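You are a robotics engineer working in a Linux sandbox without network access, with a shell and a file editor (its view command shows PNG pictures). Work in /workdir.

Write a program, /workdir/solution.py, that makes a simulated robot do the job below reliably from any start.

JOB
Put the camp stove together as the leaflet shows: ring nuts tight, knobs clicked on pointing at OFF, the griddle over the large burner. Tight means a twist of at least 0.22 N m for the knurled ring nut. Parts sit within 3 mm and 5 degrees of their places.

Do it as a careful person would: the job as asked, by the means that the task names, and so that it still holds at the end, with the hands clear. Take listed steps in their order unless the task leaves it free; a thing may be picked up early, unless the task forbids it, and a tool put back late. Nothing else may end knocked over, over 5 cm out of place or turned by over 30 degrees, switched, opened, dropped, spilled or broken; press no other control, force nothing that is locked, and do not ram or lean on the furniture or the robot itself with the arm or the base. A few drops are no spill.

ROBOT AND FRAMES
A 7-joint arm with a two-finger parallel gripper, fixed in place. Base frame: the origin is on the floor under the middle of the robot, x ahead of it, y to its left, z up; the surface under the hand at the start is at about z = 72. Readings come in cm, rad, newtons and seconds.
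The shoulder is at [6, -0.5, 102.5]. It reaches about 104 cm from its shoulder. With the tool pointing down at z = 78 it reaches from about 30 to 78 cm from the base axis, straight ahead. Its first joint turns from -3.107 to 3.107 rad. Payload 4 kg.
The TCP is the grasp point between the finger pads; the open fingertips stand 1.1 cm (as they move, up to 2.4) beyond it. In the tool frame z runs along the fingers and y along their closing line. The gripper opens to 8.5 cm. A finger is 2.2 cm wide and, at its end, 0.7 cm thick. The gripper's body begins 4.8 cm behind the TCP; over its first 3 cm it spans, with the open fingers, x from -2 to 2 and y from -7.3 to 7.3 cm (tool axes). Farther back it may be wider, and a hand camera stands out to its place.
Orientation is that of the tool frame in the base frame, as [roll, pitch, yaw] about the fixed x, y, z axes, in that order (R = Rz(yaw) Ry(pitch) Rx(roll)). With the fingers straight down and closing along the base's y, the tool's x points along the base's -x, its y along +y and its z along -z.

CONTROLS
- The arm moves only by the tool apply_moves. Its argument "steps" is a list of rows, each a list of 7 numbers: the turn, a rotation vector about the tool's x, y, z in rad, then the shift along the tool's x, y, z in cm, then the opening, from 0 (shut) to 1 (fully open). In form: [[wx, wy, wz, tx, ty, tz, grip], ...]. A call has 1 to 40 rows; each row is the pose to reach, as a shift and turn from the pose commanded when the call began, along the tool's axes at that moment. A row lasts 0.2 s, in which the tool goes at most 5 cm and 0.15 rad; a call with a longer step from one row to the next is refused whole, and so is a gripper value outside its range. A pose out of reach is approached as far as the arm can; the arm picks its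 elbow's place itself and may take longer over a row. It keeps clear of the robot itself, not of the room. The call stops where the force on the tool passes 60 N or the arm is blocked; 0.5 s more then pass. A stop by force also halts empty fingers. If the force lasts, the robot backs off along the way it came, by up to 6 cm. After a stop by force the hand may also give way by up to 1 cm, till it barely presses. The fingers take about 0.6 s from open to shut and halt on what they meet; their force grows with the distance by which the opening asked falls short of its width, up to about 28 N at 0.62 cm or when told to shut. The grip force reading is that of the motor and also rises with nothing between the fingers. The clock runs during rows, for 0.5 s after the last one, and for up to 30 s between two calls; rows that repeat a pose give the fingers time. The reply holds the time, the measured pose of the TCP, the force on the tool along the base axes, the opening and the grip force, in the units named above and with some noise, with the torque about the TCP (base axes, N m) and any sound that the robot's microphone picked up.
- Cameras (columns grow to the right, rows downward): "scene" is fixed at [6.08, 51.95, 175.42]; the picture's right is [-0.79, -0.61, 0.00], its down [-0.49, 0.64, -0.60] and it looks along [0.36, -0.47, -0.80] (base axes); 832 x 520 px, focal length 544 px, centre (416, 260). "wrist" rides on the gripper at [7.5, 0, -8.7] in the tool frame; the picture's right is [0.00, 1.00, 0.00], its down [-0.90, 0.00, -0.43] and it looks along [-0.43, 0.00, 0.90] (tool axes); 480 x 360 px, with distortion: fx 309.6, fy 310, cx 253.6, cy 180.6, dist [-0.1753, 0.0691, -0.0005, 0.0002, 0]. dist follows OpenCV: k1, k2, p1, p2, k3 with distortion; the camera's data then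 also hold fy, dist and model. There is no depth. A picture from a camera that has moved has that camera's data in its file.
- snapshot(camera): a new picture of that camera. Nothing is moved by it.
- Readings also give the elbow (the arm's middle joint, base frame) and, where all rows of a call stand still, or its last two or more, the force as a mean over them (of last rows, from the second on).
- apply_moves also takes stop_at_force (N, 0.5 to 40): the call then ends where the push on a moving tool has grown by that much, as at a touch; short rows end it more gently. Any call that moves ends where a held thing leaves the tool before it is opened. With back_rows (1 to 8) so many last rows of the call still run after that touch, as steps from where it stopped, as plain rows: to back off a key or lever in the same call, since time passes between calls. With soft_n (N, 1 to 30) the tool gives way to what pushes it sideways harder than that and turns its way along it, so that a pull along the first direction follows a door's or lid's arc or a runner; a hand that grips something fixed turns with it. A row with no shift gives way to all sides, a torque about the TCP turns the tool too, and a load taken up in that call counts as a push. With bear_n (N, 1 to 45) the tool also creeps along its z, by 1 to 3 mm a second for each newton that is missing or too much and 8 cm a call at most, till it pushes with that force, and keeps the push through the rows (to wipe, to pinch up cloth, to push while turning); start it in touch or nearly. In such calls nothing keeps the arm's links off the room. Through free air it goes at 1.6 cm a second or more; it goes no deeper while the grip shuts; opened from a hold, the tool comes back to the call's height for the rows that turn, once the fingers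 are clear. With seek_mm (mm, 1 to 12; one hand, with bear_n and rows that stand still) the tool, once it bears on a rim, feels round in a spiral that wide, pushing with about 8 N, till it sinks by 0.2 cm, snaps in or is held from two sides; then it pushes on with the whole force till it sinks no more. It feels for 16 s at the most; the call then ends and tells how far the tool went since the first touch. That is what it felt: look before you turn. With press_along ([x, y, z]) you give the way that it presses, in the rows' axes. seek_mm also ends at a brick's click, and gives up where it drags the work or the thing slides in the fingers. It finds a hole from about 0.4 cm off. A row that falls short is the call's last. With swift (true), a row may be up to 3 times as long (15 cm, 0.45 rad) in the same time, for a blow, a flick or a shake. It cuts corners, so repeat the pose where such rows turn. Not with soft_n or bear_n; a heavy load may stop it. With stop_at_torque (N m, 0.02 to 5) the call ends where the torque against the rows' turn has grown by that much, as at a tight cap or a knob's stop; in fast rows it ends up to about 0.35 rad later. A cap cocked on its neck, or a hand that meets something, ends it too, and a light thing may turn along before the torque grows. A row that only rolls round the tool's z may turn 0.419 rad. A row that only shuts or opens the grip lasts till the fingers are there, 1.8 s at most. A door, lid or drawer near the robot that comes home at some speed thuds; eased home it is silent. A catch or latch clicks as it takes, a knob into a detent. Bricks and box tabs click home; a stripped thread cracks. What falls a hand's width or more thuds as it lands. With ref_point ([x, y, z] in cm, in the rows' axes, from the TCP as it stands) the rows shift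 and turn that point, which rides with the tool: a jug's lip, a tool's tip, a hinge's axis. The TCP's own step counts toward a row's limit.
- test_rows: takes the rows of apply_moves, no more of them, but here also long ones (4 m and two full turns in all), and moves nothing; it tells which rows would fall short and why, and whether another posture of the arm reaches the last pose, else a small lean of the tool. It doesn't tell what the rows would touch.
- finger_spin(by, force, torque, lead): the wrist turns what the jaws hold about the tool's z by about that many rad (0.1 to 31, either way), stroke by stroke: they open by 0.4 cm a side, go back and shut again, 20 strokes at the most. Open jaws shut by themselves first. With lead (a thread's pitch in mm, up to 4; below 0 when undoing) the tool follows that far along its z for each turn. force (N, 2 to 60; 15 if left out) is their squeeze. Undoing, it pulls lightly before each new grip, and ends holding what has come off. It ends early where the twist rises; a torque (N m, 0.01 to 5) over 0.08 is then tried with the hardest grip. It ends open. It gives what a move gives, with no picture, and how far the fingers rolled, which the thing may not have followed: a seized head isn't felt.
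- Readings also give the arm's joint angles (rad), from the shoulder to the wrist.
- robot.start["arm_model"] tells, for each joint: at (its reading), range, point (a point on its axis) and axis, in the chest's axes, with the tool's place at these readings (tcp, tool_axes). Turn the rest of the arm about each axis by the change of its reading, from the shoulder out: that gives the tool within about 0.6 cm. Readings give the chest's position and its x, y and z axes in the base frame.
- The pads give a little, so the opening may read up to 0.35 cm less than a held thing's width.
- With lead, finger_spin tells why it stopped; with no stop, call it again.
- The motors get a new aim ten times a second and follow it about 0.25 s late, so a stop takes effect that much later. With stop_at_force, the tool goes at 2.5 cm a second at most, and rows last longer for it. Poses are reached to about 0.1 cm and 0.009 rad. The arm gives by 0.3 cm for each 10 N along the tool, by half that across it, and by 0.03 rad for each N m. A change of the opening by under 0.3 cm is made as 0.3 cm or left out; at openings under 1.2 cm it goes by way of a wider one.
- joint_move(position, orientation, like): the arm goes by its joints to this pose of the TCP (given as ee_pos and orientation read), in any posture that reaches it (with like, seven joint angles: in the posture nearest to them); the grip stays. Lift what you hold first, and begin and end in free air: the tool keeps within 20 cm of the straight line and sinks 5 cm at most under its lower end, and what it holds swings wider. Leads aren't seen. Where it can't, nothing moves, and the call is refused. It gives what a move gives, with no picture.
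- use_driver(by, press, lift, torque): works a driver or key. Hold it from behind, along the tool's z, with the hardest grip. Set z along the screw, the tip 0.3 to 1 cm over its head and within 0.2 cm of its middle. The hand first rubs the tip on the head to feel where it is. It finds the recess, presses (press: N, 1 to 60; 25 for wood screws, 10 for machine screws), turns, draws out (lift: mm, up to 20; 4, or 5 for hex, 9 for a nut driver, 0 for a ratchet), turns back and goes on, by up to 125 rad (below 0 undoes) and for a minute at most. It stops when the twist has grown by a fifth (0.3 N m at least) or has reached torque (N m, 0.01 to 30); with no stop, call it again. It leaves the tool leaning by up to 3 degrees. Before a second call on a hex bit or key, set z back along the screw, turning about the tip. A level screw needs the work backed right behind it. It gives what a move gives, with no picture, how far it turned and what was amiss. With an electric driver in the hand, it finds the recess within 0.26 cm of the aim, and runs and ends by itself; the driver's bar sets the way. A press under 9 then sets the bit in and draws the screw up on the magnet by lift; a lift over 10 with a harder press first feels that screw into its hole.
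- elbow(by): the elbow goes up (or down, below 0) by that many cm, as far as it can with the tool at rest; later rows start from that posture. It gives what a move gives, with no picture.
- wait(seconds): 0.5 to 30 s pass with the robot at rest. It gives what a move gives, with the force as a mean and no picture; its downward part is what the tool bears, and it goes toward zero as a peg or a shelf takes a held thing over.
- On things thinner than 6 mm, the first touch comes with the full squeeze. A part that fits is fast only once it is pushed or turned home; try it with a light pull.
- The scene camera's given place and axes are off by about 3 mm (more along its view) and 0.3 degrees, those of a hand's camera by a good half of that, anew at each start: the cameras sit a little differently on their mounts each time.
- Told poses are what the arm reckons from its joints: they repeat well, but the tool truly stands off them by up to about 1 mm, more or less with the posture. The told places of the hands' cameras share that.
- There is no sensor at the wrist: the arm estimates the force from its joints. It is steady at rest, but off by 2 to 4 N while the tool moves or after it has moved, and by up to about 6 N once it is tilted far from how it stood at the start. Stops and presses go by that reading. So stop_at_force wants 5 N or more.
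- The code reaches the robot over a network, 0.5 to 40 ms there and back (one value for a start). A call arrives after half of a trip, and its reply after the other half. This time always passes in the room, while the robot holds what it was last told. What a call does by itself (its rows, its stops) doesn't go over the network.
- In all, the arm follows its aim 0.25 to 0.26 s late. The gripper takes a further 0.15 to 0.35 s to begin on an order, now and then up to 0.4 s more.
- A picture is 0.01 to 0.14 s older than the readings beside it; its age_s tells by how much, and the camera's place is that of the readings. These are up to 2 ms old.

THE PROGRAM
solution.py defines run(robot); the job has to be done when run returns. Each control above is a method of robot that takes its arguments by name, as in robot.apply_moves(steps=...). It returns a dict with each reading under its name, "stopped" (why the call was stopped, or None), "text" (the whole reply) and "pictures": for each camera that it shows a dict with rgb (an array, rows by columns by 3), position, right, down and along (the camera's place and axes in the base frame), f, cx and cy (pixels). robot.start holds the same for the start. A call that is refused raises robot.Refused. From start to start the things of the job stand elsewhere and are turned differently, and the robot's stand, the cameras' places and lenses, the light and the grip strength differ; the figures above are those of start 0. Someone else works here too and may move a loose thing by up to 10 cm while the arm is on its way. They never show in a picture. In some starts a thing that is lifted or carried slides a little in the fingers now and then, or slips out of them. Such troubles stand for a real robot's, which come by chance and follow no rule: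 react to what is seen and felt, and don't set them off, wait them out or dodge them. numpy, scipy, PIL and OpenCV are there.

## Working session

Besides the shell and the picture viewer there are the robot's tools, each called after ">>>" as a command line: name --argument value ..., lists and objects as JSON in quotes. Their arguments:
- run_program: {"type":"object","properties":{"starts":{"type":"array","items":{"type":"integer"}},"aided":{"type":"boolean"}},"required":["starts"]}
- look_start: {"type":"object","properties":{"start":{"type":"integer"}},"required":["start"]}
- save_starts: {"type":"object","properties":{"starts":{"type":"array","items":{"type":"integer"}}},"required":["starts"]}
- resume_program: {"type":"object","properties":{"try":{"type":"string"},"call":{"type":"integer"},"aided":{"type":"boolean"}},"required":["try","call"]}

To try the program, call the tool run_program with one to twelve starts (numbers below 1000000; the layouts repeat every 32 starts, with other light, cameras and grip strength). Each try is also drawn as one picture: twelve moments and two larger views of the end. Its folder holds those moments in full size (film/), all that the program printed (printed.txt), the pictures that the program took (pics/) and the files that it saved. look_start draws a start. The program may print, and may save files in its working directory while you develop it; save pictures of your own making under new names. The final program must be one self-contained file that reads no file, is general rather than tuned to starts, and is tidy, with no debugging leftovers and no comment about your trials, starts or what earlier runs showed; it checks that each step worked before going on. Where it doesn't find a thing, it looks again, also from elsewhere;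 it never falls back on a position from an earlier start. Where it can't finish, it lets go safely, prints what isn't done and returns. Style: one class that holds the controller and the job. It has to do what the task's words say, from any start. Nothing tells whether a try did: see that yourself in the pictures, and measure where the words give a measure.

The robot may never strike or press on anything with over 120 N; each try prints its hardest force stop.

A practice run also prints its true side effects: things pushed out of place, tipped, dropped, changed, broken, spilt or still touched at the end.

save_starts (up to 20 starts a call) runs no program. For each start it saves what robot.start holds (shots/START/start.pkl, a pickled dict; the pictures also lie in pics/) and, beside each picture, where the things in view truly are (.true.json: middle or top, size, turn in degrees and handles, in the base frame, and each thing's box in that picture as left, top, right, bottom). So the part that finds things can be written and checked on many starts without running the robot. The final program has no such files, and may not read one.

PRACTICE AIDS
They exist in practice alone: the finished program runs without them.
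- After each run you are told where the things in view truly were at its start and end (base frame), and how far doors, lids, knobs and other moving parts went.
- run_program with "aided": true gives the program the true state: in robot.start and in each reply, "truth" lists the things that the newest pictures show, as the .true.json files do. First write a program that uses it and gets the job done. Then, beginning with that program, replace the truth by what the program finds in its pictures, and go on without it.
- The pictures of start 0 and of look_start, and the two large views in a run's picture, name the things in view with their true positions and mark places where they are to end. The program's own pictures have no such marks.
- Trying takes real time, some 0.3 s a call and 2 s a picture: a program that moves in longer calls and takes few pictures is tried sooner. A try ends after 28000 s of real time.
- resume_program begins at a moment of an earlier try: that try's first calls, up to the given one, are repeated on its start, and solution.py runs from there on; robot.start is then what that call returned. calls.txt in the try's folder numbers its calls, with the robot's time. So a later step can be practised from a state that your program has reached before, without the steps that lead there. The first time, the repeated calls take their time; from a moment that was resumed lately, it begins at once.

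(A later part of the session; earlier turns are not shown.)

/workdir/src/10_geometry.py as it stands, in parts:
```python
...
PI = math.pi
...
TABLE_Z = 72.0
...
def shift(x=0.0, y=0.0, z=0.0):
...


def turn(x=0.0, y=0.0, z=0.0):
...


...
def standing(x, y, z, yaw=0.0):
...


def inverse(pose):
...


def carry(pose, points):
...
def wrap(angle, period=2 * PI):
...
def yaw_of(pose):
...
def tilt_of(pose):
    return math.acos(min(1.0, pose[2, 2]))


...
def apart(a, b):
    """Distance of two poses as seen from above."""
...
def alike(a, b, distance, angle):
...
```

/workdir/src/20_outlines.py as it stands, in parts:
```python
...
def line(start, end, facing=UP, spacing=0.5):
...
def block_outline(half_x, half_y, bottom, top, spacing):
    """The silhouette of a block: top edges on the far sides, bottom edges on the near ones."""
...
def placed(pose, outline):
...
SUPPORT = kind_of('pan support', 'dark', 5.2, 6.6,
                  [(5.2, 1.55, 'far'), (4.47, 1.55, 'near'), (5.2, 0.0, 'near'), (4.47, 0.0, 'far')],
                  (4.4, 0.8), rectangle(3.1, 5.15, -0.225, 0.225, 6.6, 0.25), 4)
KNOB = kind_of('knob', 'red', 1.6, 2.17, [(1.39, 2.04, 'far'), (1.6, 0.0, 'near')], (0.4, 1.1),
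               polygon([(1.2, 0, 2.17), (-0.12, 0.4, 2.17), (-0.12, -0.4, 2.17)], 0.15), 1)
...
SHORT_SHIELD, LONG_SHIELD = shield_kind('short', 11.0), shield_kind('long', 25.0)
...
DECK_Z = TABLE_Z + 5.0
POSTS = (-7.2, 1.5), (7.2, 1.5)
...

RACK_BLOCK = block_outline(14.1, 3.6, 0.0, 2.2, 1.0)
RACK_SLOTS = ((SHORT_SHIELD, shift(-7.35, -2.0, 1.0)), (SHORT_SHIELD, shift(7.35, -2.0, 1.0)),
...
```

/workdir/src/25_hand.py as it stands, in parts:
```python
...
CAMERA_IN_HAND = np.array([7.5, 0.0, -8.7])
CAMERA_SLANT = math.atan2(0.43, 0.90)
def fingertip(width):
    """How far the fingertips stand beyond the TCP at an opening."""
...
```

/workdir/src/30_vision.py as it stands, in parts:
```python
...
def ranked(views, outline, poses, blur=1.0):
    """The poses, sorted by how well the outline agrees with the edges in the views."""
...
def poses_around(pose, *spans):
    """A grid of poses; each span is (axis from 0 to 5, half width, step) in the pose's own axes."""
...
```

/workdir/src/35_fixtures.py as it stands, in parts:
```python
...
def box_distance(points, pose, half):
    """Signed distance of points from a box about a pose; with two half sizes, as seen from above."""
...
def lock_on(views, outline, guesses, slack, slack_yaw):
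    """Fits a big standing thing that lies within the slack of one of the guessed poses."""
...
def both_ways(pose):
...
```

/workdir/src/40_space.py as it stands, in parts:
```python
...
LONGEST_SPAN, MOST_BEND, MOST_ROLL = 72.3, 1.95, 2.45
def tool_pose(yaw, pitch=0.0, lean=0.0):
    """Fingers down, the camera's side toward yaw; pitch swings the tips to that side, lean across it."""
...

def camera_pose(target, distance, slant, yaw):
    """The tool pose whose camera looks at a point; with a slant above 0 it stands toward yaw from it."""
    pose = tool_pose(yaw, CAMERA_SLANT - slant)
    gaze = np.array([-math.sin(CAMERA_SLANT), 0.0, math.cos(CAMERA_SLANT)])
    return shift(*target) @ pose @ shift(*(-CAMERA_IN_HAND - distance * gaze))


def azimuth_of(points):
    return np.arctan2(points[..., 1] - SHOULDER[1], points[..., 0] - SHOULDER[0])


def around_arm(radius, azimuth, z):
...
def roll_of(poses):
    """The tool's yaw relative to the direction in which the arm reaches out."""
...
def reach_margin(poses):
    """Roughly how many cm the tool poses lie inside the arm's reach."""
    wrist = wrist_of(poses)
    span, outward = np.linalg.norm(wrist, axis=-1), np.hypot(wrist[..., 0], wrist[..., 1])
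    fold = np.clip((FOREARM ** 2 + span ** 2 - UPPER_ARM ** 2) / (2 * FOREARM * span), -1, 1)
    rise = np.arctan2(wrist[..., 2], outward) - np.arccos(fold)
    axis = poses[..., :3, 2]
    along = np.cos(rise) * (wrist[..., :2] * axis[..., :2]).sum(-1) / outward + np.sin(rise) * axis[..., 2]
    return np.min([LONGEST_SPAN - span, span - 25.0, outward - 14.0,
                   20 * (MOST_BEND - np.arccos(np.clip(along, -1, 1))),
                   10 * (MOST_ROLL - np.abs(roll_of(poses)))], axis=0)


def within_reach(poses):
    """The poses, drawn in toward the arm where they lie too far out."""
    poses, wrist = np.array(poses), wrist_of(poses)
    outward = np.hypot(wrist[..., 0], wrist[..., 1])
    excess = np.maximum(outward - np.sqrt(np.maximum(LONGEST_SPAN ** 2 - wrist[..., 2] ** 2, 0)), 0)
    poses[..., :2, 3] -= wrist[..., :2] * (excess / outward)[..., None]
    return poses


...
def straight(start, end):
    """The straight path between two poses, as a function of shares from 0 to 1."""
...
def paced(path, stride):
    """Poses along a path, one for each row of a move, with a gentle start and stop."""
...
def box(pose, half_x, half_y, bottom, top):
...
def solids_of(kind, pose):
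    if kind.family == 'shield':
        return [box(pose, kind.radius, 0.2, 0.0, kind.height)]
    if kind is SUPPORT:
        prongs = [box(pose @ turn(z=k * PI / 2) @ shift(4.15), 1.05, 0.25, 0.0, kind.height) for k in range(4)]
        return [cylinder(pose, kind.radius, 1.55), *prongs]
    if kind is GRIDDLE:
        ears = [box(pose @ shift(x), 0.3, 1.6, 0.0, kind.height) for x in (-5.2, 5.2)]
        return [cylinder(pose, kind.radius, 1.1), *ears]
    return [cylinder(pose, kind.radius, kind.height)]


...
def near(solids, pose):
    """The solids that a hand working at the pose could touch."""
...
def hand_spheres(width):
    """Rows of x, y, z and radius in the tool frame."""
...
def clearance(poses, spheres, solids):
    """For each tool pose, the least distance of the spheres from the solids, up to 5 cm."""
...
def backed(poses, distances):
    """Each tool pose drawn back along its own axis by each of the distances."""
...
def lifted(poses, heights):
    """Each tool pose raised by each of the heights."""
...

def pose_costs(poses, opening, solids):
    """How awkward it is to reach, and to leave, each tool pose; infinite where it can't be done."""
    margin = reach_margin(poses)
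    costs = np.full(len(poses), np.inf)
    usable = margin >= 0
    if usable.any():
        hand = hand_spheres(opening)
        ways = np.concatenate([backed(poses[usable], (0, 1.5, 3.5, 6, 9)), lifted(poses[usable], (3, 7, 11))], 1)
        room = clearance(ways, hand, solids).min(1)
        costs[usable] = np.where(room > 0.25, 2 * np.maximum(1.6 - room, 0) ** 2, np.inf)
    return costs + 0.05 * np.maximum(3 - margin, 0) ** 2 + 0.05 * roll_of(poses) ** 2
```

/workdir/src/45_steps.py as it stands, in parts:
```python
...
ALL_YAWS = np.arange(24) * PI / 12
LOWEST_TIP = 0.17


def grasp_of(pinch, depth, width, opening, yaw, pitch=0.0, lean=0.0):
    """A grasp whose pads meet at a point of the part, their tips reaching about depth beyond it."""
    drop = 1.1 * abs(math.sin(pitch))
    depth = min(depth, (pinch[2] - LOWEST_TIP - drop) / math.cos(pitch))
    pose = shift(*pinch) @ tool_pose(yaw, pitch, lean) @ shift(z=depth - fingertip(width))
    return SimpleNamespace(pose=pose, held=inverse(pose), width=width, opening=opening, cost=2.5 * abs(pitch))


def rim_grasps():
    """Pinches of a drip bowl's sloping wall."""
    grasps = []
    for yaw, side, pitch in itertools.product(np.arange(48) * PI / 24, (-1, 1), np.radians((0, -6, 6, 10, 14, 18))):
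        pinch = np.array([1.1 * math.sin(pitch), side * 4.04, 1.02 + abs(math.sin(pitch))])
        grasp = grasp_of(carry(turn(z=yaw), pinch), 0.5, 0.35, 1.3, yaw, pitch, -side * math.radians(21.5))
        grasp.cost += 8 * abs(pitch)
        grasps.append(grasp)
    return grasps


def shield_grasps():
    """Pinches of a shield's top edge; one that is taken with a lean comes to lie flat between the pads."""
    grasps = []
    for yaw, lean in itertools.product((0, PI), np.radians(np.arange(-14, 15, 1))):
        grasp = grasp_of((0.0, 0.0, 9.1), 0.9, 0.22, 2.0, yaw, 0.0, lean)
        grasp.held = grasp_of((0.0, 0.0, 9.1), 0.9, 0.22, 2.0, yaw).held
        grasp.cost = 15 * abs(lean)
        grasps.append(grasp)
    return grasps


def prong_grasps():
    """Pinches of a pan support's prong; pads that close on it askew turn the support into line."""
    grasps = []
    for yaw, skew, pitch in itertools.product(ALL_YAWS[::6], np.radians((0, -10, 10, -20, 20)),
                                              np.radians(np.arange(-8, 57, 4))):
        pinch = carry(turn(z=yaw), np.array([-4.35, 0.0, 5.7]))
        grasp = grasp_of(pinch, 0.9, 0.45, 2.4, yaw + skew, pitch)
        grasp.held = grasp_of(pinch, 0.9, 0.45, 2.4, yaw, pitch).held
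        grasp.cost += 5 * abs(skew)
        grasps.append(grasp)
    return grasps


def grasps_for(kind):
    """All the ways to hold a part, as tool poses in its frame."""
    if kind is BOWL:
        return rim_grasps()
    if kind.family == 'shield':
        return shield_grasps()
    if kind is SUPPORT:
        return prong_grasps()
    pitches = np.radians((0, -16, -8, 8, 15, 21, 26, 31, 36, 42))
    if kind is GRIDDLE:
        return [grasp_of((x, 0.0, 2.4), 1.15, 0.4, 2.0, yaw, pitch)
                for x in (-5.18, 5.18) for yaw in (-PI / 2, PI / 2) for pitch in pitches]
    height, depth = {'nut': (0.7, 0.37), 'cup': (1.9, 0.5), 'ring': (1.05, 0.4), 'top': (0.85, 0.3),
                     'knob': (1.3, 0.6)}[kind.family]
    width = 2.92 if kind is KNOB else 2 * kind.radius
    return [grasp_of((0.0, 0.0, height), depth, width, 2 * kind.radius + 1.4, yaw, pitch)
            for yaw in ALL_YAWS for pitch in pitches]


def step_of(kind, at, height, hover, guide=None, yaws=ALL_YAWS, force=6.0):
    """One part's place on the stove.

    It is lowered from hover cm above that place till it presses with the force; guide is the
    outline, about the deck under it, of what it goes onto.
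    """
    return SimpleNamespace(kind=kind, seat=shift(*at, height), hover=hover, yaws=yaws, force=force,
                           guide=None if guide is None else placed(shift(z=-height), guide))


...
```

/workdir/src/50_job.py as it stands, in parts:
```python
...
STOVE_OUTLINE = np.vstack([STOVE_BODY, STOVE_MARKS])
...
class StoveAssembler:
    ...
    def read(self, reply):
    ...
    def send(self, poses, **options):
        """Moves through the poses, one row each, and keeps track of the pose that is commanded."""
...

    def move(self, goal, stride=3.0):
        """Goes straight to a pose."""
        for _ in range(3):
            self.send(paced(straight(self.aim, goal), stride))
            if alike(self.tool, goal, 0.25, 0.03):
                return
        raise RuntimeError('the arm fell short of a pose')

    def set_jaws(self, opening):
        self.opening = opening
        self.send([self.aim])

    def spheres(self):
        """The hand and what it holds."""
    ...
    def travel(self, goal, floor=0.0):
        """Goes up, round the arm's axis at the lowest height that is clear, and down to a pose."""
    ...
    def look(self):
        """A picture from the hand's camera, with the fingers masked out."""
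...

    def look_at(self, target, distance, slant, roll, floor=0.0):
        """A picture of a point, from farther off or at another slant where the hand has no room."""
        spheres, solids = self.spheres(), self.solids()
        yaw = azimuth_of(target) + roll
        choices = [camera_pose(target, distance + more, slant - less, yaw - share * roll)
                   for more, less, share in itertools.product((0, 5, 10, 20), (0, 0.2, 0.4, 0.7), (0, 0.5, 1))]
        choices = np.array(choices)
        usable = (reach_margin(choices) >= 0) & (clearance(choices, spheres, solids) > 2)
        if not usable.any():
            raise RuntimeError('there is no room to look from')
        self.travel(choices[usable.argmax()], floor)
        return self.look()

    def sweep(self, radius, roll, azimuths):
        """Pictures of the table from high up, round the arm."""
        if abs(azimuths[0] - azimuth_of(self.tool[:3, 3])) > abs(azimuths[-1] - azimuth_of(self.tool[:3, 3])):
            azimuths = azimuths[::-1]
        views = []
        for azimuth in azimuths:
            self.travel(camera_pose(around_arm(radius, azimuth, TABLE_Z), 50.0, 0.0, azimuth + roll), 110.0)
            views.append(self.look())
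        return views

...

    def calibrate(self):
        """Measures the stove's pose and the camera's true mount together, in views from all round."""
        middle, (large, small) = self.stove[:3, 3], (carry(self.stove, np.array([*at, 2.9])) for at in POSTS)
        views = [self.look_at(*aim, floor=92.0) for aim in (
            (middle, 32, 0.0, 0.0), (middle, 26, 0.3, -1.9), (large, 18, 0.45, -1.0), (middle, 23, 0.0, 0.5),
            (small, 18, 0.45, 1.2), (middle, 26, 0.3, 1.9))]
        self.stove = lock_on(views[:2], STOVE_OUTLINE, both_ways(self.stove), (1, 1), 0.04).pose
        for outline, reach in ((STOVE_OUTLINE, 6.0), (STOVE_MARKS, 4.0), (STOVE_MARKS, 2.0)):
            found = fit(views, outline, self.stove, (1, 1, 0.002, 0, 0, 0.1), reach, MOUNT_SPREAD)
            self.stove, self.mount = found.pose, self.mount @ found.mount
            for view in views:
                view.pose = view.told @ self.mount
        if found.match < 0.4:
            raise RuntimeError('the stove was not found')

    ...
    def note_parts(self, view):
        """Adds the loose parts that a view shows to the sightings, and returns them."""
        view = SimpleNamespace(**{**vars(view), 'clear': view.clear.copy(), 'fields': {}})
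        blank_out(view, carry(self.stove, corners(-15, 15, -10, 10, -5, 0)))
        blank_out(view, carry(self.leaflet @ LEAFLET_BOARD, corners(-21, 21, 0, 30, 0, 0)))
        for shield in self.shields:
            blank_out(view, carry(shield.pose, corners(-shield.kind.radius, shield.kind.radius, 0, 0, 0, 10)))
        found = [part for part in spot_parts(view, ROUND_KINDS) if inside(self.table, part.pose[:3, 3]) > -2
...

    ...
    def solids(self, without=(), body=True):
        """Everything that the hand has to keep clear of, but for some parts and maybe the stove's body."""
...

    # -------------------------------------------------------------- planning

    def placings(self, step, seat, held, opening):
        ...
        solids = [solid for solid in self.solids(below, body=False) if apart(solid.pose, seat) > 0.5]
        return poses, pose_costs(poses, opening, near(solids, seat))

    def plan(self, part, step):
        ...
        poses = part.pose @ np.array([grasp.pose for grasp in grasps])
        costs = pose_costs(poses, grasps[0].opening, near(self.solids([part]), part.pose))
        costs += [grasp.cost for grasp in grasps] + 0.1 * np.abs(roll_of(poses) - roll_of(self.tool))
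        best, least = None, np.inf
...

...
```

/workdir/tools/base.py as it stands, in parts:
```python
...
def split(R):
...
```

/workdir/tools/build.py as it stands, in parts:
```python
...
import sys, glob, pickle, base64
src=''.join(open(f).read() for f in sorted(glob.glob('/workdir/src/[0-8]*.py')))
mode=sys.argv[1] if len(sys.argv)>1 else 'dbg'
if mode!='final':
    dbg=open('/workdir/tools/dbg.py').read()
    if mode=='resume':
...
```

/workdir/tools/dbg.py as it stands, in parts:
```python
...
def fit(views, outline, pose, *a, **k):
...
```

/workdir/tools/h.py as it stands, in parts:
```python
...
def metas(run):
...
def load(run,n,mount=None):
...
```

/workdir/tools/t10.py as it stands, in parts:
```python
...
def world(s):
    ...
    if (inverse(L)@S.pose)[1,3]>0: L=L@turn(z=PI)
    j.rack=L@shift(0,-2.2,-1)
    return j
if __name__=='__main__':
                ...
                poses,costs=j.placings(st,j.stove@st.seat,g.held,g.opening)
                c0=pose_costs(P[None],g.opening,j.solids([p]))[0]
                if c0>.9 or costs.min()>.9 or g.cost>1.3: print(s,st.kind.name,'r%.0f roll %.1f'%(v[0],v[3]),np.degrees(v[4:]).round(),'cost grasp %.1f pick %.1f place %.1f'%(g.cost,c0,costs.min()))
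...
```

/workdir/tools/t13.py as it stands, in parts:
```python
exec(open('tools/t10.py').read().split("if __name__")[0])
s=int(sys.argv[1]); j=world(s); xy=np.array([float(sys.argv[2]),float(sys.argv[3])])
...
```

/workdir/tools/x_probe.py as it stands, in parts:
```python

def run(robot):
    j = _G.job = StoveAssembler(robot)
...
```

View /workdir/tmp/a.png

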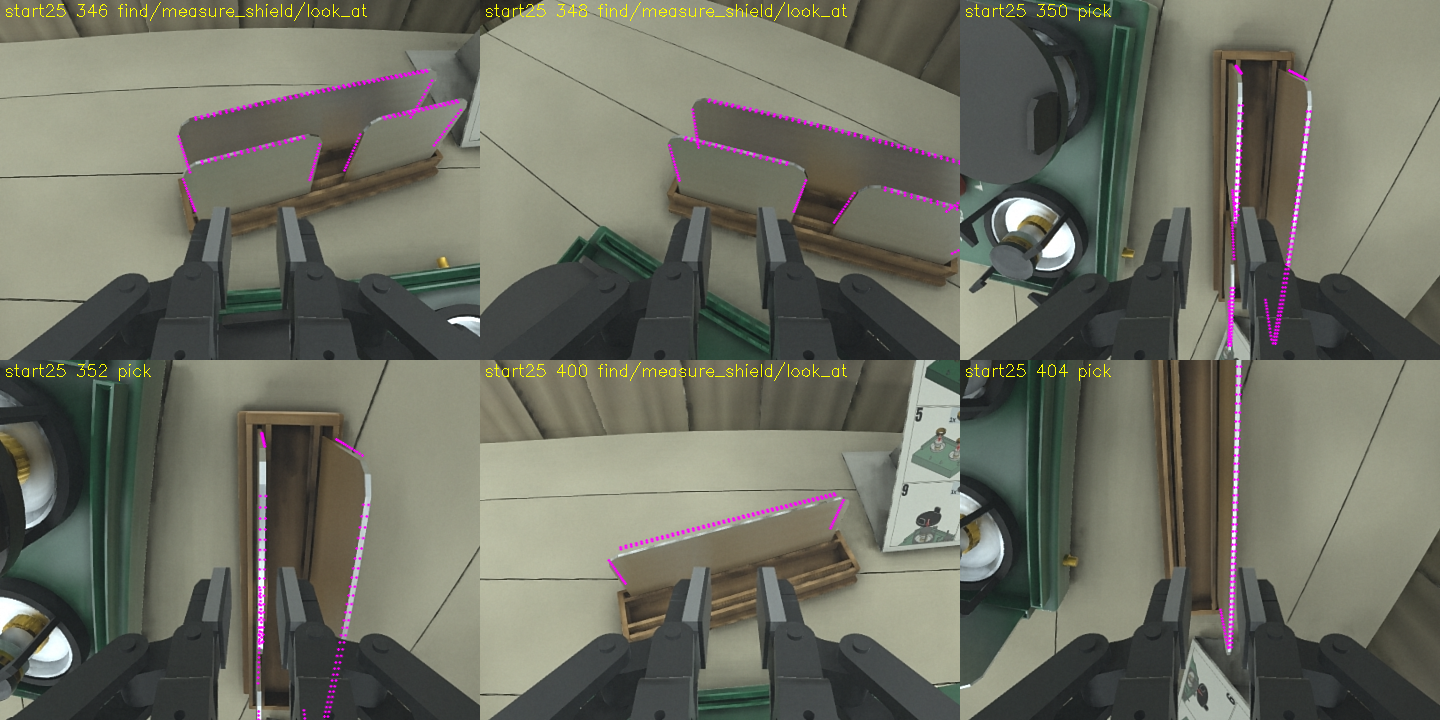

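```bash
cd /workdir; cp -r src tmp/src_bak1; python3 - <<'EOF'
import re
def sub(f,a,b):
    s=open(f).read(); assert s.count(a)==1,(f,a,s.count(a)); open(f,'w').write(s.replace(a,b))
def between(f,a,b,new):
    s=open(f).read(); i=s.index(a); j=s.index(b,i); open(f,'w').write(s[:i]+new+s[j:])
O='src/20_outlines.py'
between(O,"RACK_BLOCK =","LEAFLET_BOARD",'''RACK_RAILS = np.vstack([*(line((-13, y, 2.8), (13, y, 2.8), spacing=1.0)
                          for y in (-2.9, -2.5, -1.7, -1.3, 1.3, 1.7, 2.5, 2.9)),
                        *(line((x, -2.7, 2.8), (x, 2.7, 2.8)) for x in (-14.0, -13.3, 13.3, 14.0))])
RACK_SLOTS = ((SHORT_SHIELD, shift(-7.35, -2.1, 1.0)), (SHORT_SHIELD, shift(7.35, -2.1, 1.0)),
              (LONG_SHIELD, shift(0.0, 2.1, 1.0)))
FULL_RACK = np.vstack([block_outline(14.1, 3.6, 0.0, 2.2, 1.0),
                       *(placed(slot, kind.outline) for kind, slot in RACK_SLOTS)])

''')
S='src/40_space.py'
between(S,"    axis = poses[..., :3, 2]\n","def within_reach",'''    axis = poses[..., :3, 2]
    ahead = (wrist[..., :2] * axis[..., :2]).sum(-1) / outward
    aside = np.abs(wrist[..., 0] * axis[..., 1] - wrist[..., 1] * axis[..., 0]) / outward
    along = np.cos(rise) * ahead + np.sin(rise) * axis[..., 2]
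    inward = np.sin(rise) * ahead - np.cos(rise) * axis[..., 2]
    return np.min([LONGEST_SPAN - span, span - 25.0, outward - 14.0,
                   20 * (MOST_BEND - np.arccos(np.clip(along, -1, 1))),
                   20 * (inward + 0.05 - np.minimum(1.5 * aside, 0.3)),
                   10 * (MOST_ROLL - np.abs(roll_of(poses)))], axis=0)


''')
sub(S,"box(pose, kind.radius, 0.2, 0.0, kind.height)","box(pose, kind.radius, 0.4, 0.0, kind.height)")
between(S,"def pose_costs(","    return costs + 0.05",'''def lowest(poses, spheres):
    """For each tool pose, the height of the spheres' lowest point."""
    return (poses[..., 2, :3] @ spheres[:, :3].T - spheres[:, 3]).min(-1) + poses[..., 2, 3]


def pose_costs(poses, opening, solids, floor):
    """How awkward it is to reach, and to leave, each tool pose; infinite where it can't be done."""
    margin, hand = reach_margin(poses), hand_spheres(opening)
    costs = np.full(len(poses), np.inf)
    usable = (margin >= 0) & (lowest(poses, hand) > floor + 0.1)
    if usable.any():
        ways = np.concatenate([backed(poses[usable], (0, 1.5, 3.5, 6, 9)), lifted(poses[usable], (3, 7, 11))], 1)
        room = clearance(ways, hand, solids).min(1)
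        costs[usable] = np.where(room > 0.25, 3 * np.maximum(1.6 - room, 0) ** 2, np.inf)
''')
T='src/45_steps.py'
between(T,"def rim_grasps","def grasps_for",'''def rim_grasps():
    """Pinches of a drip bowl's sloping wall; pads that lean more than the wall tip the bowl into line."""
    grasps = []
    for yaw, side, pitch, excess in itertools.product(np.arange(48) * PI / 24, (-1, 1),
                                                      np.radians((0, -6, 6, 12, 18, 24, 30)), (0.0, 0.11)):
        pinch = carry(turn(z=yaw), np.array([1.1 * math.sin(pitch), side * 4.04, 1.02 + abs(math.sin(pitch))]))
        grasp = grasp_of(pinch, 0.5, 0.35, 1.3, yaw, pitch, -side * (BOWL_SLOPE + excess))
        grasp.held = grasp_of(pinch, 0.5, 0.35, 1.3, yaw, pitch, -side * BOWL_SLOPE).held
        grasp.cost += 4 * abs(pitch) + 15 * excess
        grasps.append(grasp)
    return grasps


def shield_grasps(kind):
    """Pinches of a shield's top edge; pads that lean tip the shield about its foot, into line."""
    grasps = []
    for yaw, lean in itertools.product((0, PI), np.radians(np.arange(-12, 13, 1))):
        grasp = grasp_of((0.0, 0.0, 9.1), 0.9, 0.22, (2.6 if kind is SHORT_SHIELD else 3.6) + 10 * abs(lean), yaw)
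        grasp.pose = shift(z=1.0) @ turn(x=lean) @ shift(z=-1.0) @ grasp.pose
        grasp.cost = 25 * abs(lean)
        grasps.append(grasp)
    return grasps


def prong_grasps():
    """Pinches of a pan support's prong; pads that close on it askew turn the support into line."""
    grasps = []
    for yaw, skew, pitch in itertools.product(ALL_YAWS[::6], np.radians((0, -10, 10, -20, 20)),
                                              np.radians(np.arange(-8, 57, 4))):
        pinch = carry(turn(z=yaw), np.array([-4.8, 0.0, 4.8]))
        depth = min(1.6, (1.55 - 1.1 * math.cos(pitch)) / max(math.sin(pitch), 0.1))
        grasp = grasp_of(pinch, depth, 0.45, 2.4, yaw + skew, pitch)
        grasp.held = grasp_of(pinch, depth, 0.45, 2.4, yaw, pitch).held
        grasp.cost += 5 * abs(skew)
        grasps.append(grasp)
    return grasps


''')
sub(T,"return shield_grasps()","return shield_grasps(kind)")
sub(T,"LOWEST_TIP = 0.17\n","LOWEST_TIP = 0.17\nBOWL_SLOPE = math.radians(21.5)\n")
J='src/50_job.py'
sub(J,"pose_costs(poses, opening, near(solids, seat))","pose_costs(poses, opening, near(solids, seat), DECK_Z)")
sub(J,"near(self.solids([part]), part.pose))\n","near(self.solids([part]), part.pose), TABLE_Z)\n")
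sub('tools/t10.py',"g.opening,j.solids([p]))","g.opening,j.solids([p]),72)")
sub('tools/t10.py',"    j.rack=L@shift(0,-2.2,-1)\n","    j.rack=L@shift(0,-2.1,-1)\n")
EOF
time python3 tools/t10.py | cut -c1-150
cat > tools/r3.py <<'EOF'
exec(open('/workdir/tools/h.py').read())
for run in sys.argv[1:]:
    M=metas(run)
    for n in M:
        v=load(run,n) if n>330-60 else None
        if v is None or v.job.held is not None or len(v.job.fitted)<15 or 'seat' in v.m['where']: continue
        R=v.job.rack
        p=ranked([v],RACK_RAILS,poses_around(R,(0,1.0,.2),(1,1.5,.1),(5,.03,.01)))[0]
        f=fit([v],RACK_RAILS,p,(.3,.2,0,0,0,.02),2.)
        d=inverse(R)@f.pose
        print(run[4:],n,v.m['where'][-8:],'m%.2f s%.2f'%(f.match,f.seen),d[:2,3],'%.1f'%math.degrees(yaw_of(d)))
EOF
python3 tools/r3.py 011_start25 011_start12
```

```text
0 short wind shield r59 roll 1.5 [-4. -0.] cost grasp 1.7 pick 0.1 place 0.4
0 short wind shield r60 roll -1.4 [ 4. -0.] cost grasp 1.7 pick 0.1 place 0.0
1 short wind shield r58 roll 1.5 [-5. -0.] cost grasp 2.2 pick 0.1 place 0.3
1 short wind shield r59 roll -1.4 [ 4. -0.] cost grasp 1.7 pick 0.1 place 0.0
2 short wind shield r61 roll 1.4 [-4. -0.] cost grasp 1.7 pick 0.1 place 0.4
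2 short wind shield r61 roll -1.5 [ 4. -0.] cost grasp 1.7 pick 0.1 place 0.0
3 short wind shield r57 roll 1.4 [-4. -0.] cost grasp 1.7 pick 0.1 place 0.4
3 short wind shield r56 roll -1.5 [ 4. -0.] cost grasp 1.7 pick 0.1 place 0.0
4 FAIL there is no way to take the pan support [56.9 67.3] [-5.52 11.29]
4 pan support r86 roll -0.4 [ -0. -32.] cost grasp 1.4 pick 0.3 place 0.1
4 short wind shield r71 roll 1.4 [-4.  0.] cost grasp 1.7 pick 0.1 place 0.4
4 short wind shield r70 roll -1.6 [ 4. -0.] cost grasp 1.7 pick 0.1 place 0.0
4 long wind shield r74 roll 1.5 [-5. -0.] cost grasp 2.2 pick 0.5 place 0.1
5 short wind shield r66 roll 1.5 [-4. -0.] cost grasp 1.7 pick 0.1 place 0.4
5 short wind shield r66 roll -1.5 [4. 0.] cost grasp 1.7 pick 0.1 place 0.0
6 short wind shield r60 roll 1.3 [-4. -0.] cost grasp 1.7 pick 0.1 place 0.4
6 short wind shield r59 roll -1.6 [ 4. -0.] cost grasp 1.7 pick 0.1 place 0.0
7 short wind shield r66 roll 1.4 [-5.  0.] cost grasp 2.2 pick 0.1 place 0.4
7 short wind shield r66 roll -1.5 [4. 0.] cost grasp 1.7 pick 0.1 place 0.0
8 drip bowl r79 roll -0.1 [ 21. -12.] cost grasp 1.4 pick 1.8 place 0.0
8 short wind shield r66 roll 1.3 [-5.  0.] cost grasp 2.2 pick 0.1 place 0.3
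8 short wind shield r65 roll 1.5 [-4.  0.] cost grasp 1.7 pick 0.1 place 0.0
9 pan support r80 roll -1.0 [ -0. -40.] cost grasp 1.7 pick 0.4 place 0.1
9 short wind shield r67 roll 1.4 [-5. -0.] cost grasp 2.2 pick 0.1 place 0.3
9 short wind shield r65 roll -1.6 [ 4. -0.] cost grasp 1.7 pick 0.1 place 0.0
10 short wind shield r64 roll -1.6 [4. 0.] cost grasp 1.7 pick 0.1 place 0.4
10 short wind shield r65 roll -1.3 [4. 0.] cost grasp 1.7 pick 0.1 place 0.0
11 drip bowl r78 roll -0.4 [21. -6.] cost grasp 0.7 pick 1.1 place 0.0
11 short wind shield r66 roll 1.3 [-4. -0.] cost grasp 1.7 pick 0.1 place 0.4
11 short wind shield r64 roll 1.5 [-4. -0.] cost grasp 1.7 pick 0.1 place 0.0
12 short wind shield r65 roll 1.0 [-4. -0.] cost grasp 1.7 pick 0.0 place 0.4
12 short wind shield r58 roll 1.2 [-4. -0.] cost grasp 1.7 pick 0.1 place 0.0
13 short wind shield r56 roll 1.5 [-4. -0.] cost grasp 1.7 pick 0.1 place 0.4
13 short wind shield r57 roll -1.3 [4. 0.] cost grasp 1.7 pick 0.1 place 0.0
14 short wind shield r59 roll 1.2 [-4. -0.] cost grasp 1.7 pick 0.1 place 0.4
14 short wind shield r55 roll 1.4 [-4. -0.] cost grasp 1.7 pick 0.1 place 0.0
15 short wind shield r59 roll 1.2 [-5. -0.] cost grasp 2.2 pick 0.1 place 0.3
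15 short wind shield r57 roll 1.5 [-4. -0.] cost grasp 1.7 pick 0.1 place 0.0
16 short wind shield r58 roll 1.3 [-5. -0.] cost grasp 2.2 pick 0.1 place 0.3
16 short wind shield r56 roll 1.5 [-4. -0.] cost grasp 1.7 pick 0.1 place 0.0
17 short wind shield r64 roll 1.3 [-4. -0.] cost grasp 1.7 pick 0.1 place 0.4
17 short wind shield r63 roll -1.6 [ 4. -0.] cost grasp 1.7 pick 0.1 place 0.0
18 short wind shield r66 roll 1.4 [-5. -0.] cost grasp 2.2 pick 0.1 place 0.3
18 short wind shield r65 roll -1.5 [ 4. -0.] cost grasp 1.7 pick 0.1 place 0.0
19 drip bowl r83 roll -0.1 [-20. -25.] cost grasp 2.7 pick 0.3 place 0.2
19 short wind shield r68 roll 1.4 [-4. -0.] cost grasp 1.7 pick 0.1 place 0.4
19 short wind shield r68 roll -1.5 [4. 0.] cost grasp 1.7 pick 0.1 place 0.0
20 short wind shield r53 roll -1.2 [ 5. -0.] cost grasp 2.2 pick 0.1 place 0.3
20 short wind shield r60 roll -1.0 [5. 0.] cost grasp 2.2 pick 0.0 place 0.0
21 short wind shield r62 roll 1.2 [-5. -0.] cost grasp 2.2 pick 0.1 place 0.3
21 short wind shield r59 roll 1.5 [-5. -0.] cost grasp 2.2 pick 0.1 place 0.0
22 short wind shield r57 roll 1.2 [-4. -0.] cost grasp 1.7 pick 0.1 place 0.4
22 short wind shield r54 roll 1.5 [-4. -0.] cost grasp 1.7 pick 0.1 place 0.0
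23 short wind shield r67 roll 1.4 [-4. -0.] cost grasp 1.7 pick 0.1 place 0.4
23 short wind shield r67 roll -1.5 [4. 0.] cost grasp 1.7 pick 0.1 place 0.0
24 short wind shield r66 roll 1.2 [-5.  0.] cost grasp 2.2 pick 0.1 place 0.3
24 short wind shield r63 roll 1.4 [-4.  0.] cost grasp 1.7 pick 0.1 place 0.0
25 short wind shield r69 roll -1.5 [4. 0.] cost grasp 1.7 pick 0.1 place 0.4
25 short wind shield r71 roll -1.3 [4. 0.] cost grasp 1.7 pick 0.1 place 0.0
25 long wind shield r74 roll -1.4 [ 5. -0.] cost grasp 2.2 pick 0.4 place 0.1
26 short wind shield r69 roll 1.2 [-5. -0.] cost grasp 2.2 pick 0.1 place 0.3
26 short wind shield r66 roll 1.4 [-4. -0.] cost grasp 1.7 pick 0.1 place 0.0
27 short wind shield r54 roll 1.3 [-4. -0.] cost grasp 1.7 pick 0.1 place 0.4
27 short wind shield r52 roll -1.6 [5. 0.] cost grasp 2.2 pick 0.1 place 0.0
28 short wind shield r53 roll -1.4 [5. 0.] cost grasp 2.2 pick 0.1 place 0.4
28 short wind shield r58 roll -1.1 [ 4. -0.] cost grasp 1.7 pick 0.1 place 0.0
29 short wind shield r62 roll 1.3 [-4. -0.] cost grasp 1.7 pick 0.1 place 0.4
29 short wind shield r60 roll 1.5 [-5. -0.] cost grasp 2.2 pick 0.1 place 0.0
30 short wind shield r65 roll 1.4 [-4. -0.] cost grasp 1.7 pick 0.1 place 0.4
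30 short wind shield r64 roll -1.5 [ 5. -0.] cost grasp 2.2 pick 0.1 place 0.0
31 short wind shield r58 roll 1.3 [-5. -0.] cost grasp 2.2 pick 0.1 place 0.3
31 short wind shield r56 roll -1.6 [4. 0.] cost grasp 1.7 pick 0.1 place 0.0
start25 346 /look_at m0.35 s0.92 [ 0.11 -0.86] 0.1
start25 348 /look_at m0.27 s0.90 [-0.58 -0.96] 0.4
start25 350 pick m0.54 s0.77 [ 0.13 -0.93] -0.7
start25 352 pick m0.46 s0.75 [ 0.05 -1.03] -0.9
start25 358 /look_at m0.33 s0.90 [ 0.12 -0.94] 0.1
start25 360 /look_at m0.30 s0.90 [ 0.08 -0.91] 0.0
start25 362 pick m0.50 s0.71 [ 0.09 -1.15] -1.7
start25 364 pick m0.57 s0.74 [ 0.15 -1.18] 0.1
start25 379 /look_at m0.40 s0.90 [ 0.14 -1.02] -0.1
start25 381 /look_at m0.40 s0.91 [ 0.07 -1.02] -0.3
start25 383 pick m0.48 s0.78 [ 0.12 -1.52] 1.6
start25 385 pick m0.56 s0.75 [ 0.16 -1.38] 0.8
start25 400 /look_at m0.50 s0.60 [ 0.12 -1.14] 0.5
start25 402 /look_at m0.59 s0.65 [ 0.07 -0.57] 0.2
start25 404 pick m0.51 s0.73 [ 0.09 -0.18] -0.8
start25 406 pick m0.67 s0.65 [ 0.78 -0.64] 0.2
start12 317 /look_at m0.31 s0.92 [ 0.25 -0.88] -0.1
start12 319 /look_at m0.25 s0.91 [-0.42 -0.55] 0.9
start12 321 pick m0.66 s0.78 [ 0.21 -0.81] 0.1
start12 323 pick m0.58 s0.74 [ 0.24 -0.79] 0.1
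start12 338 /look_at m0.38 s0.92 [ 0.24 -0.5 ] -0.9
start12 342 /look_at m0.41 s0.93 [ 0.2  -0.54] -1.0
start12 346 /look_at m0.44 s0.92 [ 0.25 -0.57] -0.9
start12 350 /look_at m0.40 s0.92 [ 0.24 -0.6 ] -1.1
start12 354 /look_at m0.39 s0.91 [ 0.22 -0.58] -1.0
start12 358 /look_at m0.37 s0.92 [ 0.21 -0.54] -1.0
start12 362 /look_at m0.42 s0.90 [ 0.32 -0.46] 0.1
start12 364 /look_at m0.54 s0.93 [-0.54 -0.01] -0.6
start12 366 pick m0.76 s0.72 [ 0.72 -0.06] -0.1
start12 368 pick m0.72 s0.68 [ 0.7  -0.05] 0.1
real	1m42.113s
user	1m39.317s
sys	0m1.535s
```

```bash
cd /workdir; cat > tools/ed.py <<'EOF'
def sub(f,a,b):
    s=open(f).read(); assert s.count(a)==1,(f,a,s.count(a)); open(f,'w').write(s.replace(a,b))
def between(f,a,b,new):
    s=open(f).read(); assert s.count(a)==1,(f,a,s.count(a)); i=s.index(a); j=s.index(b,i) if b else len(s); open(f,'w').write(s[:i]+new+s[j:])
G,O,H,V,F,S,T,J=['/workdir/src/'+n+'.py' for n in '10_geometry 20_outlines 25_hand 30_vision 35_fixtures 40_space 45_steps 50_job'.split()]
D='/workdir/tools/dbg.py'
EOF
python3 - <<'EOF'
exec(open('/workdir/tools/ed.py').read())
between(O,"RACK_RAILS =","RACK_SLOTS =","")
between(T,"def shield_grasps","def grasps_for",'''def shield_grasps(kind):
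    """Pinches of a shield's top edge; pads that lean tip the shield about its foot, into line."""
    opening, most = (3.0, 4) if kind is SHORT_SHIELD else (4.4, 8)
    grasps = []
    for yaw, lean in itertools.product((0, PI), np.radians(np.arange(-most, most + 1))):
        grasp = grasp_of((0.0, 0.0, 9.1), 0.9, 0.22, opening, yaw)
        grasp.pose = shift(z=1.0) @ turn(x=lean) @ shift(z=-1.0) @ grasp.pose
        grasp.cost = 30 * abs(lean)
        grasps.append(grasp)
    return grasps


def prong_grasps():
    """Pinches of a pan support's prong; pads that close on it askew turn the support into line."""
    grasps = []
    for yaw, skew, pitch in itertools.product(ALL_YAWS[::6], np.radians((0, -10, 10, -20, 20)),
                                              np.radians(np.arange(-8, 57, 4))):
        inward = min(1.6, (1.55 - 1.1 * math.cos(pitch)) / max(math.sin(pitch), 0.1))
        for x, z, depth, cost in ((-4.8, 4.8, inward, 0.0), (4.8, 4.8 + math.sin(pitch), 1.6, 0.5)):
            pinch = carry(turn(z=yaw), np.array([x, 0.0, z]))
            grasp = grasp_of(pinch, depth, 0.45, 2.4, yaw + skew, pitch)
            grasp.held = grasp_of(pinch, depth, 0.45, 2.4, yaw, pitch).held
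            grasp.cost += cost + 5 * abs(skew)
            grasps.append(grasp)
    return grasps


''')
EOF
time python3 tools/t10.py | cut -c1-150
```

```text
4 pan support r87 roll 0.7 [ -0. -48.] cost grasp 2.6 pick 0.4 place 0.2
4 pan support r86 roll -0.4 [ -0. -32.] cost grasp 1.4 pick 0.3 place 0.1
4 long wind shield r74 roll 1.5 [-5. -0.] cost grasp 2.6 pick 0.5 place 0.1
8 drip bowl r79 roll -0.1 [ 21. -12.] cost grasp 1.4 pick 1.8 place 0.0
9 pan support r80 roll -1.0 [ -0. -40.] cost grasp 1.7 pick 0.4 place 0.1
11 drip bowl r78 roll -0.4 [21. -6.] cost grasp 0.7 pick 1.1 place 0.0
19 drip bowl r83 roll -0.1 [-20. -25.] cost grasp 2.7 pick 0.3 place 0.2
25 long wind shield r74 roll -1.4 [ 5. -0.] cost grasp 2.6 pick 0.4 place 0.1
27 short wind shield r53 roll -1.6 [-0. -0.] cost grasp 0.0 pick 1.0 place 0.0
real	1m37.885s
user	1m35.247s
sys	0m1.547s
```

```bash
cd /workdir; grep -h follow runs/011_*/log.txt | sed 's/.*follow //' | python3 -c "
import sys,re,numpy as np
W=[];Gd=[]
for l in sys.stdin:
    m=re.findall(r'm([\d.]+) s([\d.]+) \[([^\]]*)\]',l)
    W.append((float(m[0][0]),float(m[0][1]),*map(float,m[0][2].split()[:2])))
    if len(m)>1: Gd.append((float(m[1][0]),float(m[1][1]),*map(float,m[1][2].split()[:2])))
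W=np.array(W);Gd=np.array(Gd)
print(len(W),np.percentile(W,[0,5,50,95,100],axis=0).round(2)); print(np.percentile(Gd,[0,5,50,95,100],axis=0).round(2))"; grep -h "hold SLID" runs/011_*/log.txt | cut -c1-190 | head -30
```

```text
100 [[ 0.41  0.33 -0.16 -0.28]
 [ 0.48  0.37 -0.11 -0.2 ]
 [ 0.64  0.52  0.02 -0.01]
 [ 0.86  0.7   0.12  0.08]
 [ 0.88  0.74  0.2   0.23]]
[[ 0.11  0.79 -0.17 -0.12]
 [ 0.59  0.91 -0.08 -0.08]
 [ 0.85  1.    0.    0.01]
 [ 0.98  1.    0.09  0.09]
 [ 0.98  1.    0.13  0.18]]
[  70  120.7]   hold SLID m0.86 px2.9 | m0.86 [ 0.04  0.01 -0.16] [ 2.1 -0.1  0. ] w 0.4 TRUE d[-0.19 -0.08 -0.04] tilt 2 yaw 107.0/15
[ 232  710.1]   hold SLID m0.26 | m0.47 px16.0 [-1.05  0.   -0.6 ] [ 0.1 11.4  0. ] w 0.49 TRUE d[-0.12 -0.09 -0.23] tilt 11 yaw -89.0/45
[ 238  717.9]   hold SLID m0.48 | m0.56 px3.1 [-0.1   0.02 -0.42] [0.  1.6 0.2] w 0.49 TRUE d[-0.16 -0.1  -0.04] tilt 2 yaw -90.0/45
[ 365  894.7]   hold SLID m0.20 | m0.52 px4.7 [-0.01 -0.31 -0.25] [-3.1  0.5  0.2] w 0.4 TRUE d[ 0.03 -0.01  0.24] tilt 0 yaw -92.0/0
[  74  128.9]   hold SLID m0.57 | m0.87 px2.5 [-0.1  -0.01 -0.15] [-2.1 -0.6 -0.3] w 0.32 TRUE d[-0.02 -0.11  0.04] tilt 3 yaw -122.0/-60
[  91  154.2]   hold SLID m0.80 px2.7 | m0.80 [ 0.02 -0.07 -0.08] [ 0.7 -0.   0. ] w 3.35 TRUE d[-10.8  -33.82 -13.27] tilt 0 yaw -32.0/60
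[ 133  581.2]   hold SLID m0.83 | m0.83 px3.2 [-0.02 -0.16  0.01] [0.1 0.  0. ] w 5.13 TRUE d[-0.06 -0.03 -0.05] tilt 0 yaw 77.0/91
[ 235  721.0]   hold SLID m0.34 | m0.48 px8.6 [-0.03 -0.37 -0.35] [-8.4  0.4 -0.2] w 0.49 TRUE d[-0.26 -0.22  0.06] tilt 4 yaw -89.0/-45
[ 237  722.5]   hold SLID m0.47 | m0.56 px3.6 [ 0.02 -0.05 -0.08] [ 3.1 -0.4  0.1] w 0.49 TRUE d[-0.1  -0.1  -0.01] tilt 3 yaw -89.0/-44
[ 253  750.6]   hold SLID m0.40 | m0.47 px3.9 [-0.06 -0.22 -0.24] [-3.   0.4  0.2] w 0.49 TRUE d[-0.07 -0.09  0.02] tilt 3 yaw 91.0/-44
[ 310  836.8]   hold SLID m0.63 | m0.64 px3.2 [-0.04 -0.01 -0.16] [0.9 0.6 0.1] w 0.41 TRUE d[ 0.04 -0.05  0.09] tilt 0 yaw -89.0/-180
[  52   93.6]   hold SLID m0.88 px3.8 | m0.87 [ 0.07  0.08 -0.15] [2.  0.6 0.1] w 0.35 TRUE d[-0.09  0.02  0.04] tilt 3 yaw 14.0/31
[ 344  853.4]   hold SLID m0.70 | m0.71 px3.8 [-0.    0.04 -0.25] [1.2 0.3 0. ] w 0.4 TRUE d[-0.1   0.02  0.2 ] tilt 1 yaw 88.0/-179
[  52   97.1]   hold SLID m0.54 | m0.77 px3.9 [ 0.01 -0.03 -0.29] [ 0.2  1.7 -0. ] w 0.44 TRUE d[-0.13  0.07  0.09] tilt 2 yaw 80.0/33
[  69  122.6]   hold SLID m0.44 | m0.85 px5.8 [-0.04  0.   -0.44] [-3.  -2.  -0.2] w 0.28 TRUE d[ 0.11 -0.05  0.2 ] tilt 5 yaw -91.0/-42
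[ 247  737.7]   hold SLID m0.96 px3.3 | m0.95 [-0.17 -0.02 -0.04] [ 1.1 -1.3 -0. ] w 3.96 TRUE d[0.09 0.12 0.07] tilt 1 yaw 52.0/33
[ 264  762.6]   hold SLID m0.23 | m0.49 px14.0 [-0.07 -0.92 -0.75] [-8.3  0.4  0.2] w 0.48 TRUE d[ 0.02  0.14 -0.08] tilt 11 yaw -132.0/4
[ 266  764.2]   hold SLID m0.37 | m0.58 px4.4 [ 0.01 -0.21 -0.27] [-0.4 -0.1  0. ] w 0.48 TRUE d[-0.06  0.25  0.02] tilt 5 yaw -132.0/3
[ 282  789.4]   hold SLID m0.23 | m0.47 px13.9 [-0.91 -0.04 -0.73] [-0.3  8.9 -0.1] w 0.48 TRUE d[ 0.12  0.06 -0.  ] tilt 10 yaw -42.0/3
[ 284  791.0]   hold SLID m0.32 | m0.51 px6.0 [-0.29 -0.02 -0.27] [0.1 0.3 0.1] w 0.48 TRUE d[0.27 0.14 0.02] tilt 5 yaw -42.0/3
[  69  123.9]   hold SLID m0.84 | m0.84 px2.6 [ 0.04  0.02 -0.13] [1.8 0.8 0.1] w 0.36 TRUE d[-0.07 -0.07 -0.02] tilt 2 yaw 127.0/30
[ 266  762.5]   hold SLID m0.56 px2.9 | m0.41 [0.13 0.07 0.02] [ 1.2  0.3 -0.1] w 3.04 
[ 295  801.4]   hold SLID m0.65 px2.5 | m0.60 [-0.03 -0.06  0.19] [ 0.7  2.2 -0.1] w 3.0 
[  52   97.2]   hold SLID m0.52 | m0.83 px2.6 [-0.02 -0.04 -0.21] [0.5 1.8 0. ] w 0.31 TRUE d[-0.14 -0.04 -0.01] tilt 2 yaw -116.0/30
[  80  134.3]   hold SLID m0.61 | m0.85 px2.8 [-0.01 -0.06 -0.25] [0.3 1.7 0.2] w 0.31 TRUE d[-0.16  0.07  0.07] tilt 2 yaw 4.0/0
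[ 172  619.0]   hold SLID m0.72 px2.5 | m0.64 [-0.15 -0.09 -0.08] [-0.2  0.7 -0. ] w 5.08 TRUE d[-0.01  0.1   0.02] tilt 0 yaw -116.0/45
[ 276  771.7]   hold SLID m0.89 | m0.90 px4.1 [ 0.16 -0.13 -0.08] [ 0.5  1.  -0. ] w 2.91 
[ 316  838.1]   hold SLID m0.45 | m0.52 px3.9 [0.01 0.12 0.01] [-2.2 -0.5 -0. ] w 0.4 TRUE d[-0.09  0.15 -0.02] tilt 1 yaw 135.0/-135
```

```bash
cd /workdir; python3 - <<'EOF'
exec(open('/workdir/tools/ed.py').read())
between(T,"def grasp_of(","def rim_grasps",'''def grasp_of(pinch, depth, width, opening, yaw, pitch=0.0, lean=0.0, slide=0.0):
    """A grasp whose pads meet at a point of the part, their tips reaching by depth beyond it."""
    pose = shift(*pinch) @ tool_pose(yaw, pitch, lean) @ shift(slide, 0.0, depth - fingertip(width))
    return SimpleNamespace(pose=pose, held=inverse(pose), width=width, opening=opening, cost=2.5 * abs(pitch))


''')
between(T,"def grasps_for(","def step_of(",'''def ear_grasps():
    """Pinches of the griddle's ears."""
    return [grasp_of((x, 0.0, 1.25 + 1.1 * abs(math.sin(pitch))), 0.0, 0.4, 2.0, yaw, pitch)
            for x in (-5.18, 5.18) for yaw in (-PI / 2, PI / 2) for pitch in PITCHES]


def wall_grasps(kind, tilt):
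    """Grasps across the round wall of a small part that stands, lies on its side or is upside down."""
    low, middle = WALLS[kind.family]
    width, opening = 2.92 if kind is KNOB else 2 * kind.radius, 2 * kind.radius + 1.4
    if 0.7 < tilt < PI - 0.7:
        return [grasp_of((0.0, 0.0, middle), 0.7, width, opening, yaw, pitch)
                for yaw in ALL_YAWS for pitch in np.radians(np.arange(-120, 121, 8))]
    frame, pitches = np.eye(4), PITCHES
    if tilt > PI / 2:
        frame, pitches, low = shift(z=kind.height) @ turn(x=PI), np.radians(np.arange(-48, 81, 4)), 0.33
    grasps = []
    for yaw, pitch in itertools.product(ALL_YAWS, pitches):
        slide = max(1.1 - (low - LOWEST_TIP) / (abs(math.sin(pitch)) + 1e-6), 0.0)
        grasp = grasp_of((0.0, 0.0, low), 0.0, width, opening, yaw, pitch, slide=math.copysign(slide, pitch))
        grasp.pose = frame @ grasp.pose
        grasp.held, grasp.cost = inverse(grasp.pose), 2.5 * (PI - tilt_of(grasp.pose))
        grasps.append(grasp)
    return grasps


def grasps_for(part):
    """All the ways to hold a part, as tool poses in its frame."""
    if part.kind.family in WALLS:
        return wall_grasps(part.kind, tilt_of(part.pose))
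    if part.kind.family == 'shield':
        return shield_grasps(part.kind)
    return {'bowl': rim_grasps, 'support': prong_grasps, 'griddle': ear_grasps}[part.kind.family]()


''')
sub(T,"BOWL_SLOPE = math.radians(21.5)\n","""BOWL_SLOPE = math.radians(21.5)
PITCHES = np.radians((0, -16, -8, 8, 15, 21, 26, 31, 36, 42))
# For the parts that are held across: the height to which the pads reach down, and the middle of the wall.
WALLS = {'nut': (0.33, 0.55), 'cup': (1.4, 1.9), 'ring': (0.65, 1.05), 'top': (0.55, 0.85), 'knob': (0.7, 1.1)}
""")
sub(G,"return math.acos(min(1.0, pose[2, 2]))","return np.arccos(np.clip(pose[..., 2, 2], -1, 1))")
between(S,"def camera_pose(","def azimuth_of",'''def camera_pose(distance, slant, bearing, spin=0.0):
    """The tool pose whose camera looks at the origin, slanted toward a bearing and spun about its gaze."""
    eye = turn(z=bearing) @ turn(y=slant) @ turn(z=spin) @ shift(z=distance)
    return eye @ tool_pose(0.0, CAMERA_SLANT) @ shift(*-CAMERA_IN_HAND)


''')
between(J,"    def move(self","    def set_jaws",'''    def move(self, goal, stride=3.0):
        """Goes straight to a pose; an arm that stays short of it gets its elbow raised."""
        for attempt in range(4):
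            if attempt == 2:
                self.read(self.robot.elbow(by=20.0))
            self.send(paced(straight(self.aim, goal), stride))
            if alike(self.tool, goal, 0.25, 0.03):
                return
        raise RuntimeError('the arm fell short of a pose')

''')
between(J,"    def look_at(","    def sweep(",'''    def look_at(self, target, distance, slant, roll, floor=0.0):
        """A picture of a point, or as near to that view as the hand has room; roll 0 looks from beyond it."""
        azimuth = azimuth_of(target)
        options = np.array(list(itertools.product((0, 5, 10, 20), (0, 0.15, 0.3, 0.5, 0.75, -0.25), wrap(ALL_YAWS))))
        poses = np.array([standing(*target, azimuth) @ turn(y=-inward) @ camera_pose(distance + more, slant, roll, spin)
                          for more, inward, spin in options])
        costs = np.abs(options) @ (0.12, 5.0, 0.3) + (PI - tilt_of(poses)) ** 2
        spheres, solids = self.spheres(), self.solids()
        for index in np.argsort(costs):
            if reach_margin(poses[index]) >= 0 and clearance(poses[index], spheres, solids) > 2:
                self.travel(poses[index], floor)
                return self.look()
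        raise RuntimeError('there is no room to look from')

''')
sub(J,"            self.travel(camera_pose(around_arm(radius, azimuth, TABLE_Z), 50.0, 0.0, azimuth + roll), 110.0)",
      "            self.travel(shift(*around_arm(radius, azimuth, TABLE_Z)) @ camera_pose(50.0, 0.0, azimuth + roll), 110.0)")
between(J,"    def calibrate(","        for outline, reach in",'''    def calibrate(self):
        """Measures the stove's pose and the camera's true mount together, in views from all round."""
        middle, (large, small) = self.stove[:3, 3], (carry(self.stove, np.array([*at, 2.9])) for at in POSTS)
        views = [self.look_at(*aim, floor=92.0) for aim in (
            (middle, 32, 0.0, 0.0), (middle, 26, 0.3, -1.9), (large, 18, 0.45, -1.0), (middle, 23, 0.0, 0.5),
            (small, 18, 0.45, 1.2), (middle, 26, 0.3, 1.9))]
        self.stove = lock_on(views[:2], STOVE_OUTLINE, both_ways(self.stove), (1, 1), 0.04).pose
''')
between(J,"    # -------------------------------------------------------------- planning","def run(robot)",'''    def floor_under(self, pose):
        """The height of the deck or the table, whichever lies under a pose."""
        return DECK_Z if box_distance(pose[:3, 3], self.stove, (15, 10)) < 0 and pose[2, 3] > DECK_Z - 1 else TABLE_Z

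    # -------------------------------------------------------------- planning

    def costs_at(self, place, poses, opening, without=()):
        """The costs of tool poses that work at a place, between the things that stand round it."""
        floor = self.floor_under(place)
        below = [part for part in self.fitted if apart(part.pose, place) < 1 and part.kind.radius < 3]
        solids = self.solids([*without, *(below if opening > 3 else ())], body=floor == TABLE_Z)
        solids = [solid for solid in near(solids, place) if apart(solid.pose, place) > 0.5 or solid.half[0] > 1]
        return pose_costs(poses, opening, solids, floor)

    def placings(self, step, seat, held, opening):
        """The tool poses that put a held part at its seat, with their costs."""
        below = [part for part in self.fitted if apart(part.pose, seat) < 1 and step.kind is not SUPPORT]
        poses = np.array([seat @ turn(z=yaw) @ inverse(held) for yaw in step.yaws])
        solids = [solid for solid in self.solids(below, body=False) if apart(solid.pose, seat) > 0.5]
        return poses, pose_costs(poses, opening, near(solids, seat), DECK_Z)

''')
EOF
echo
```

```text
(no output)
```

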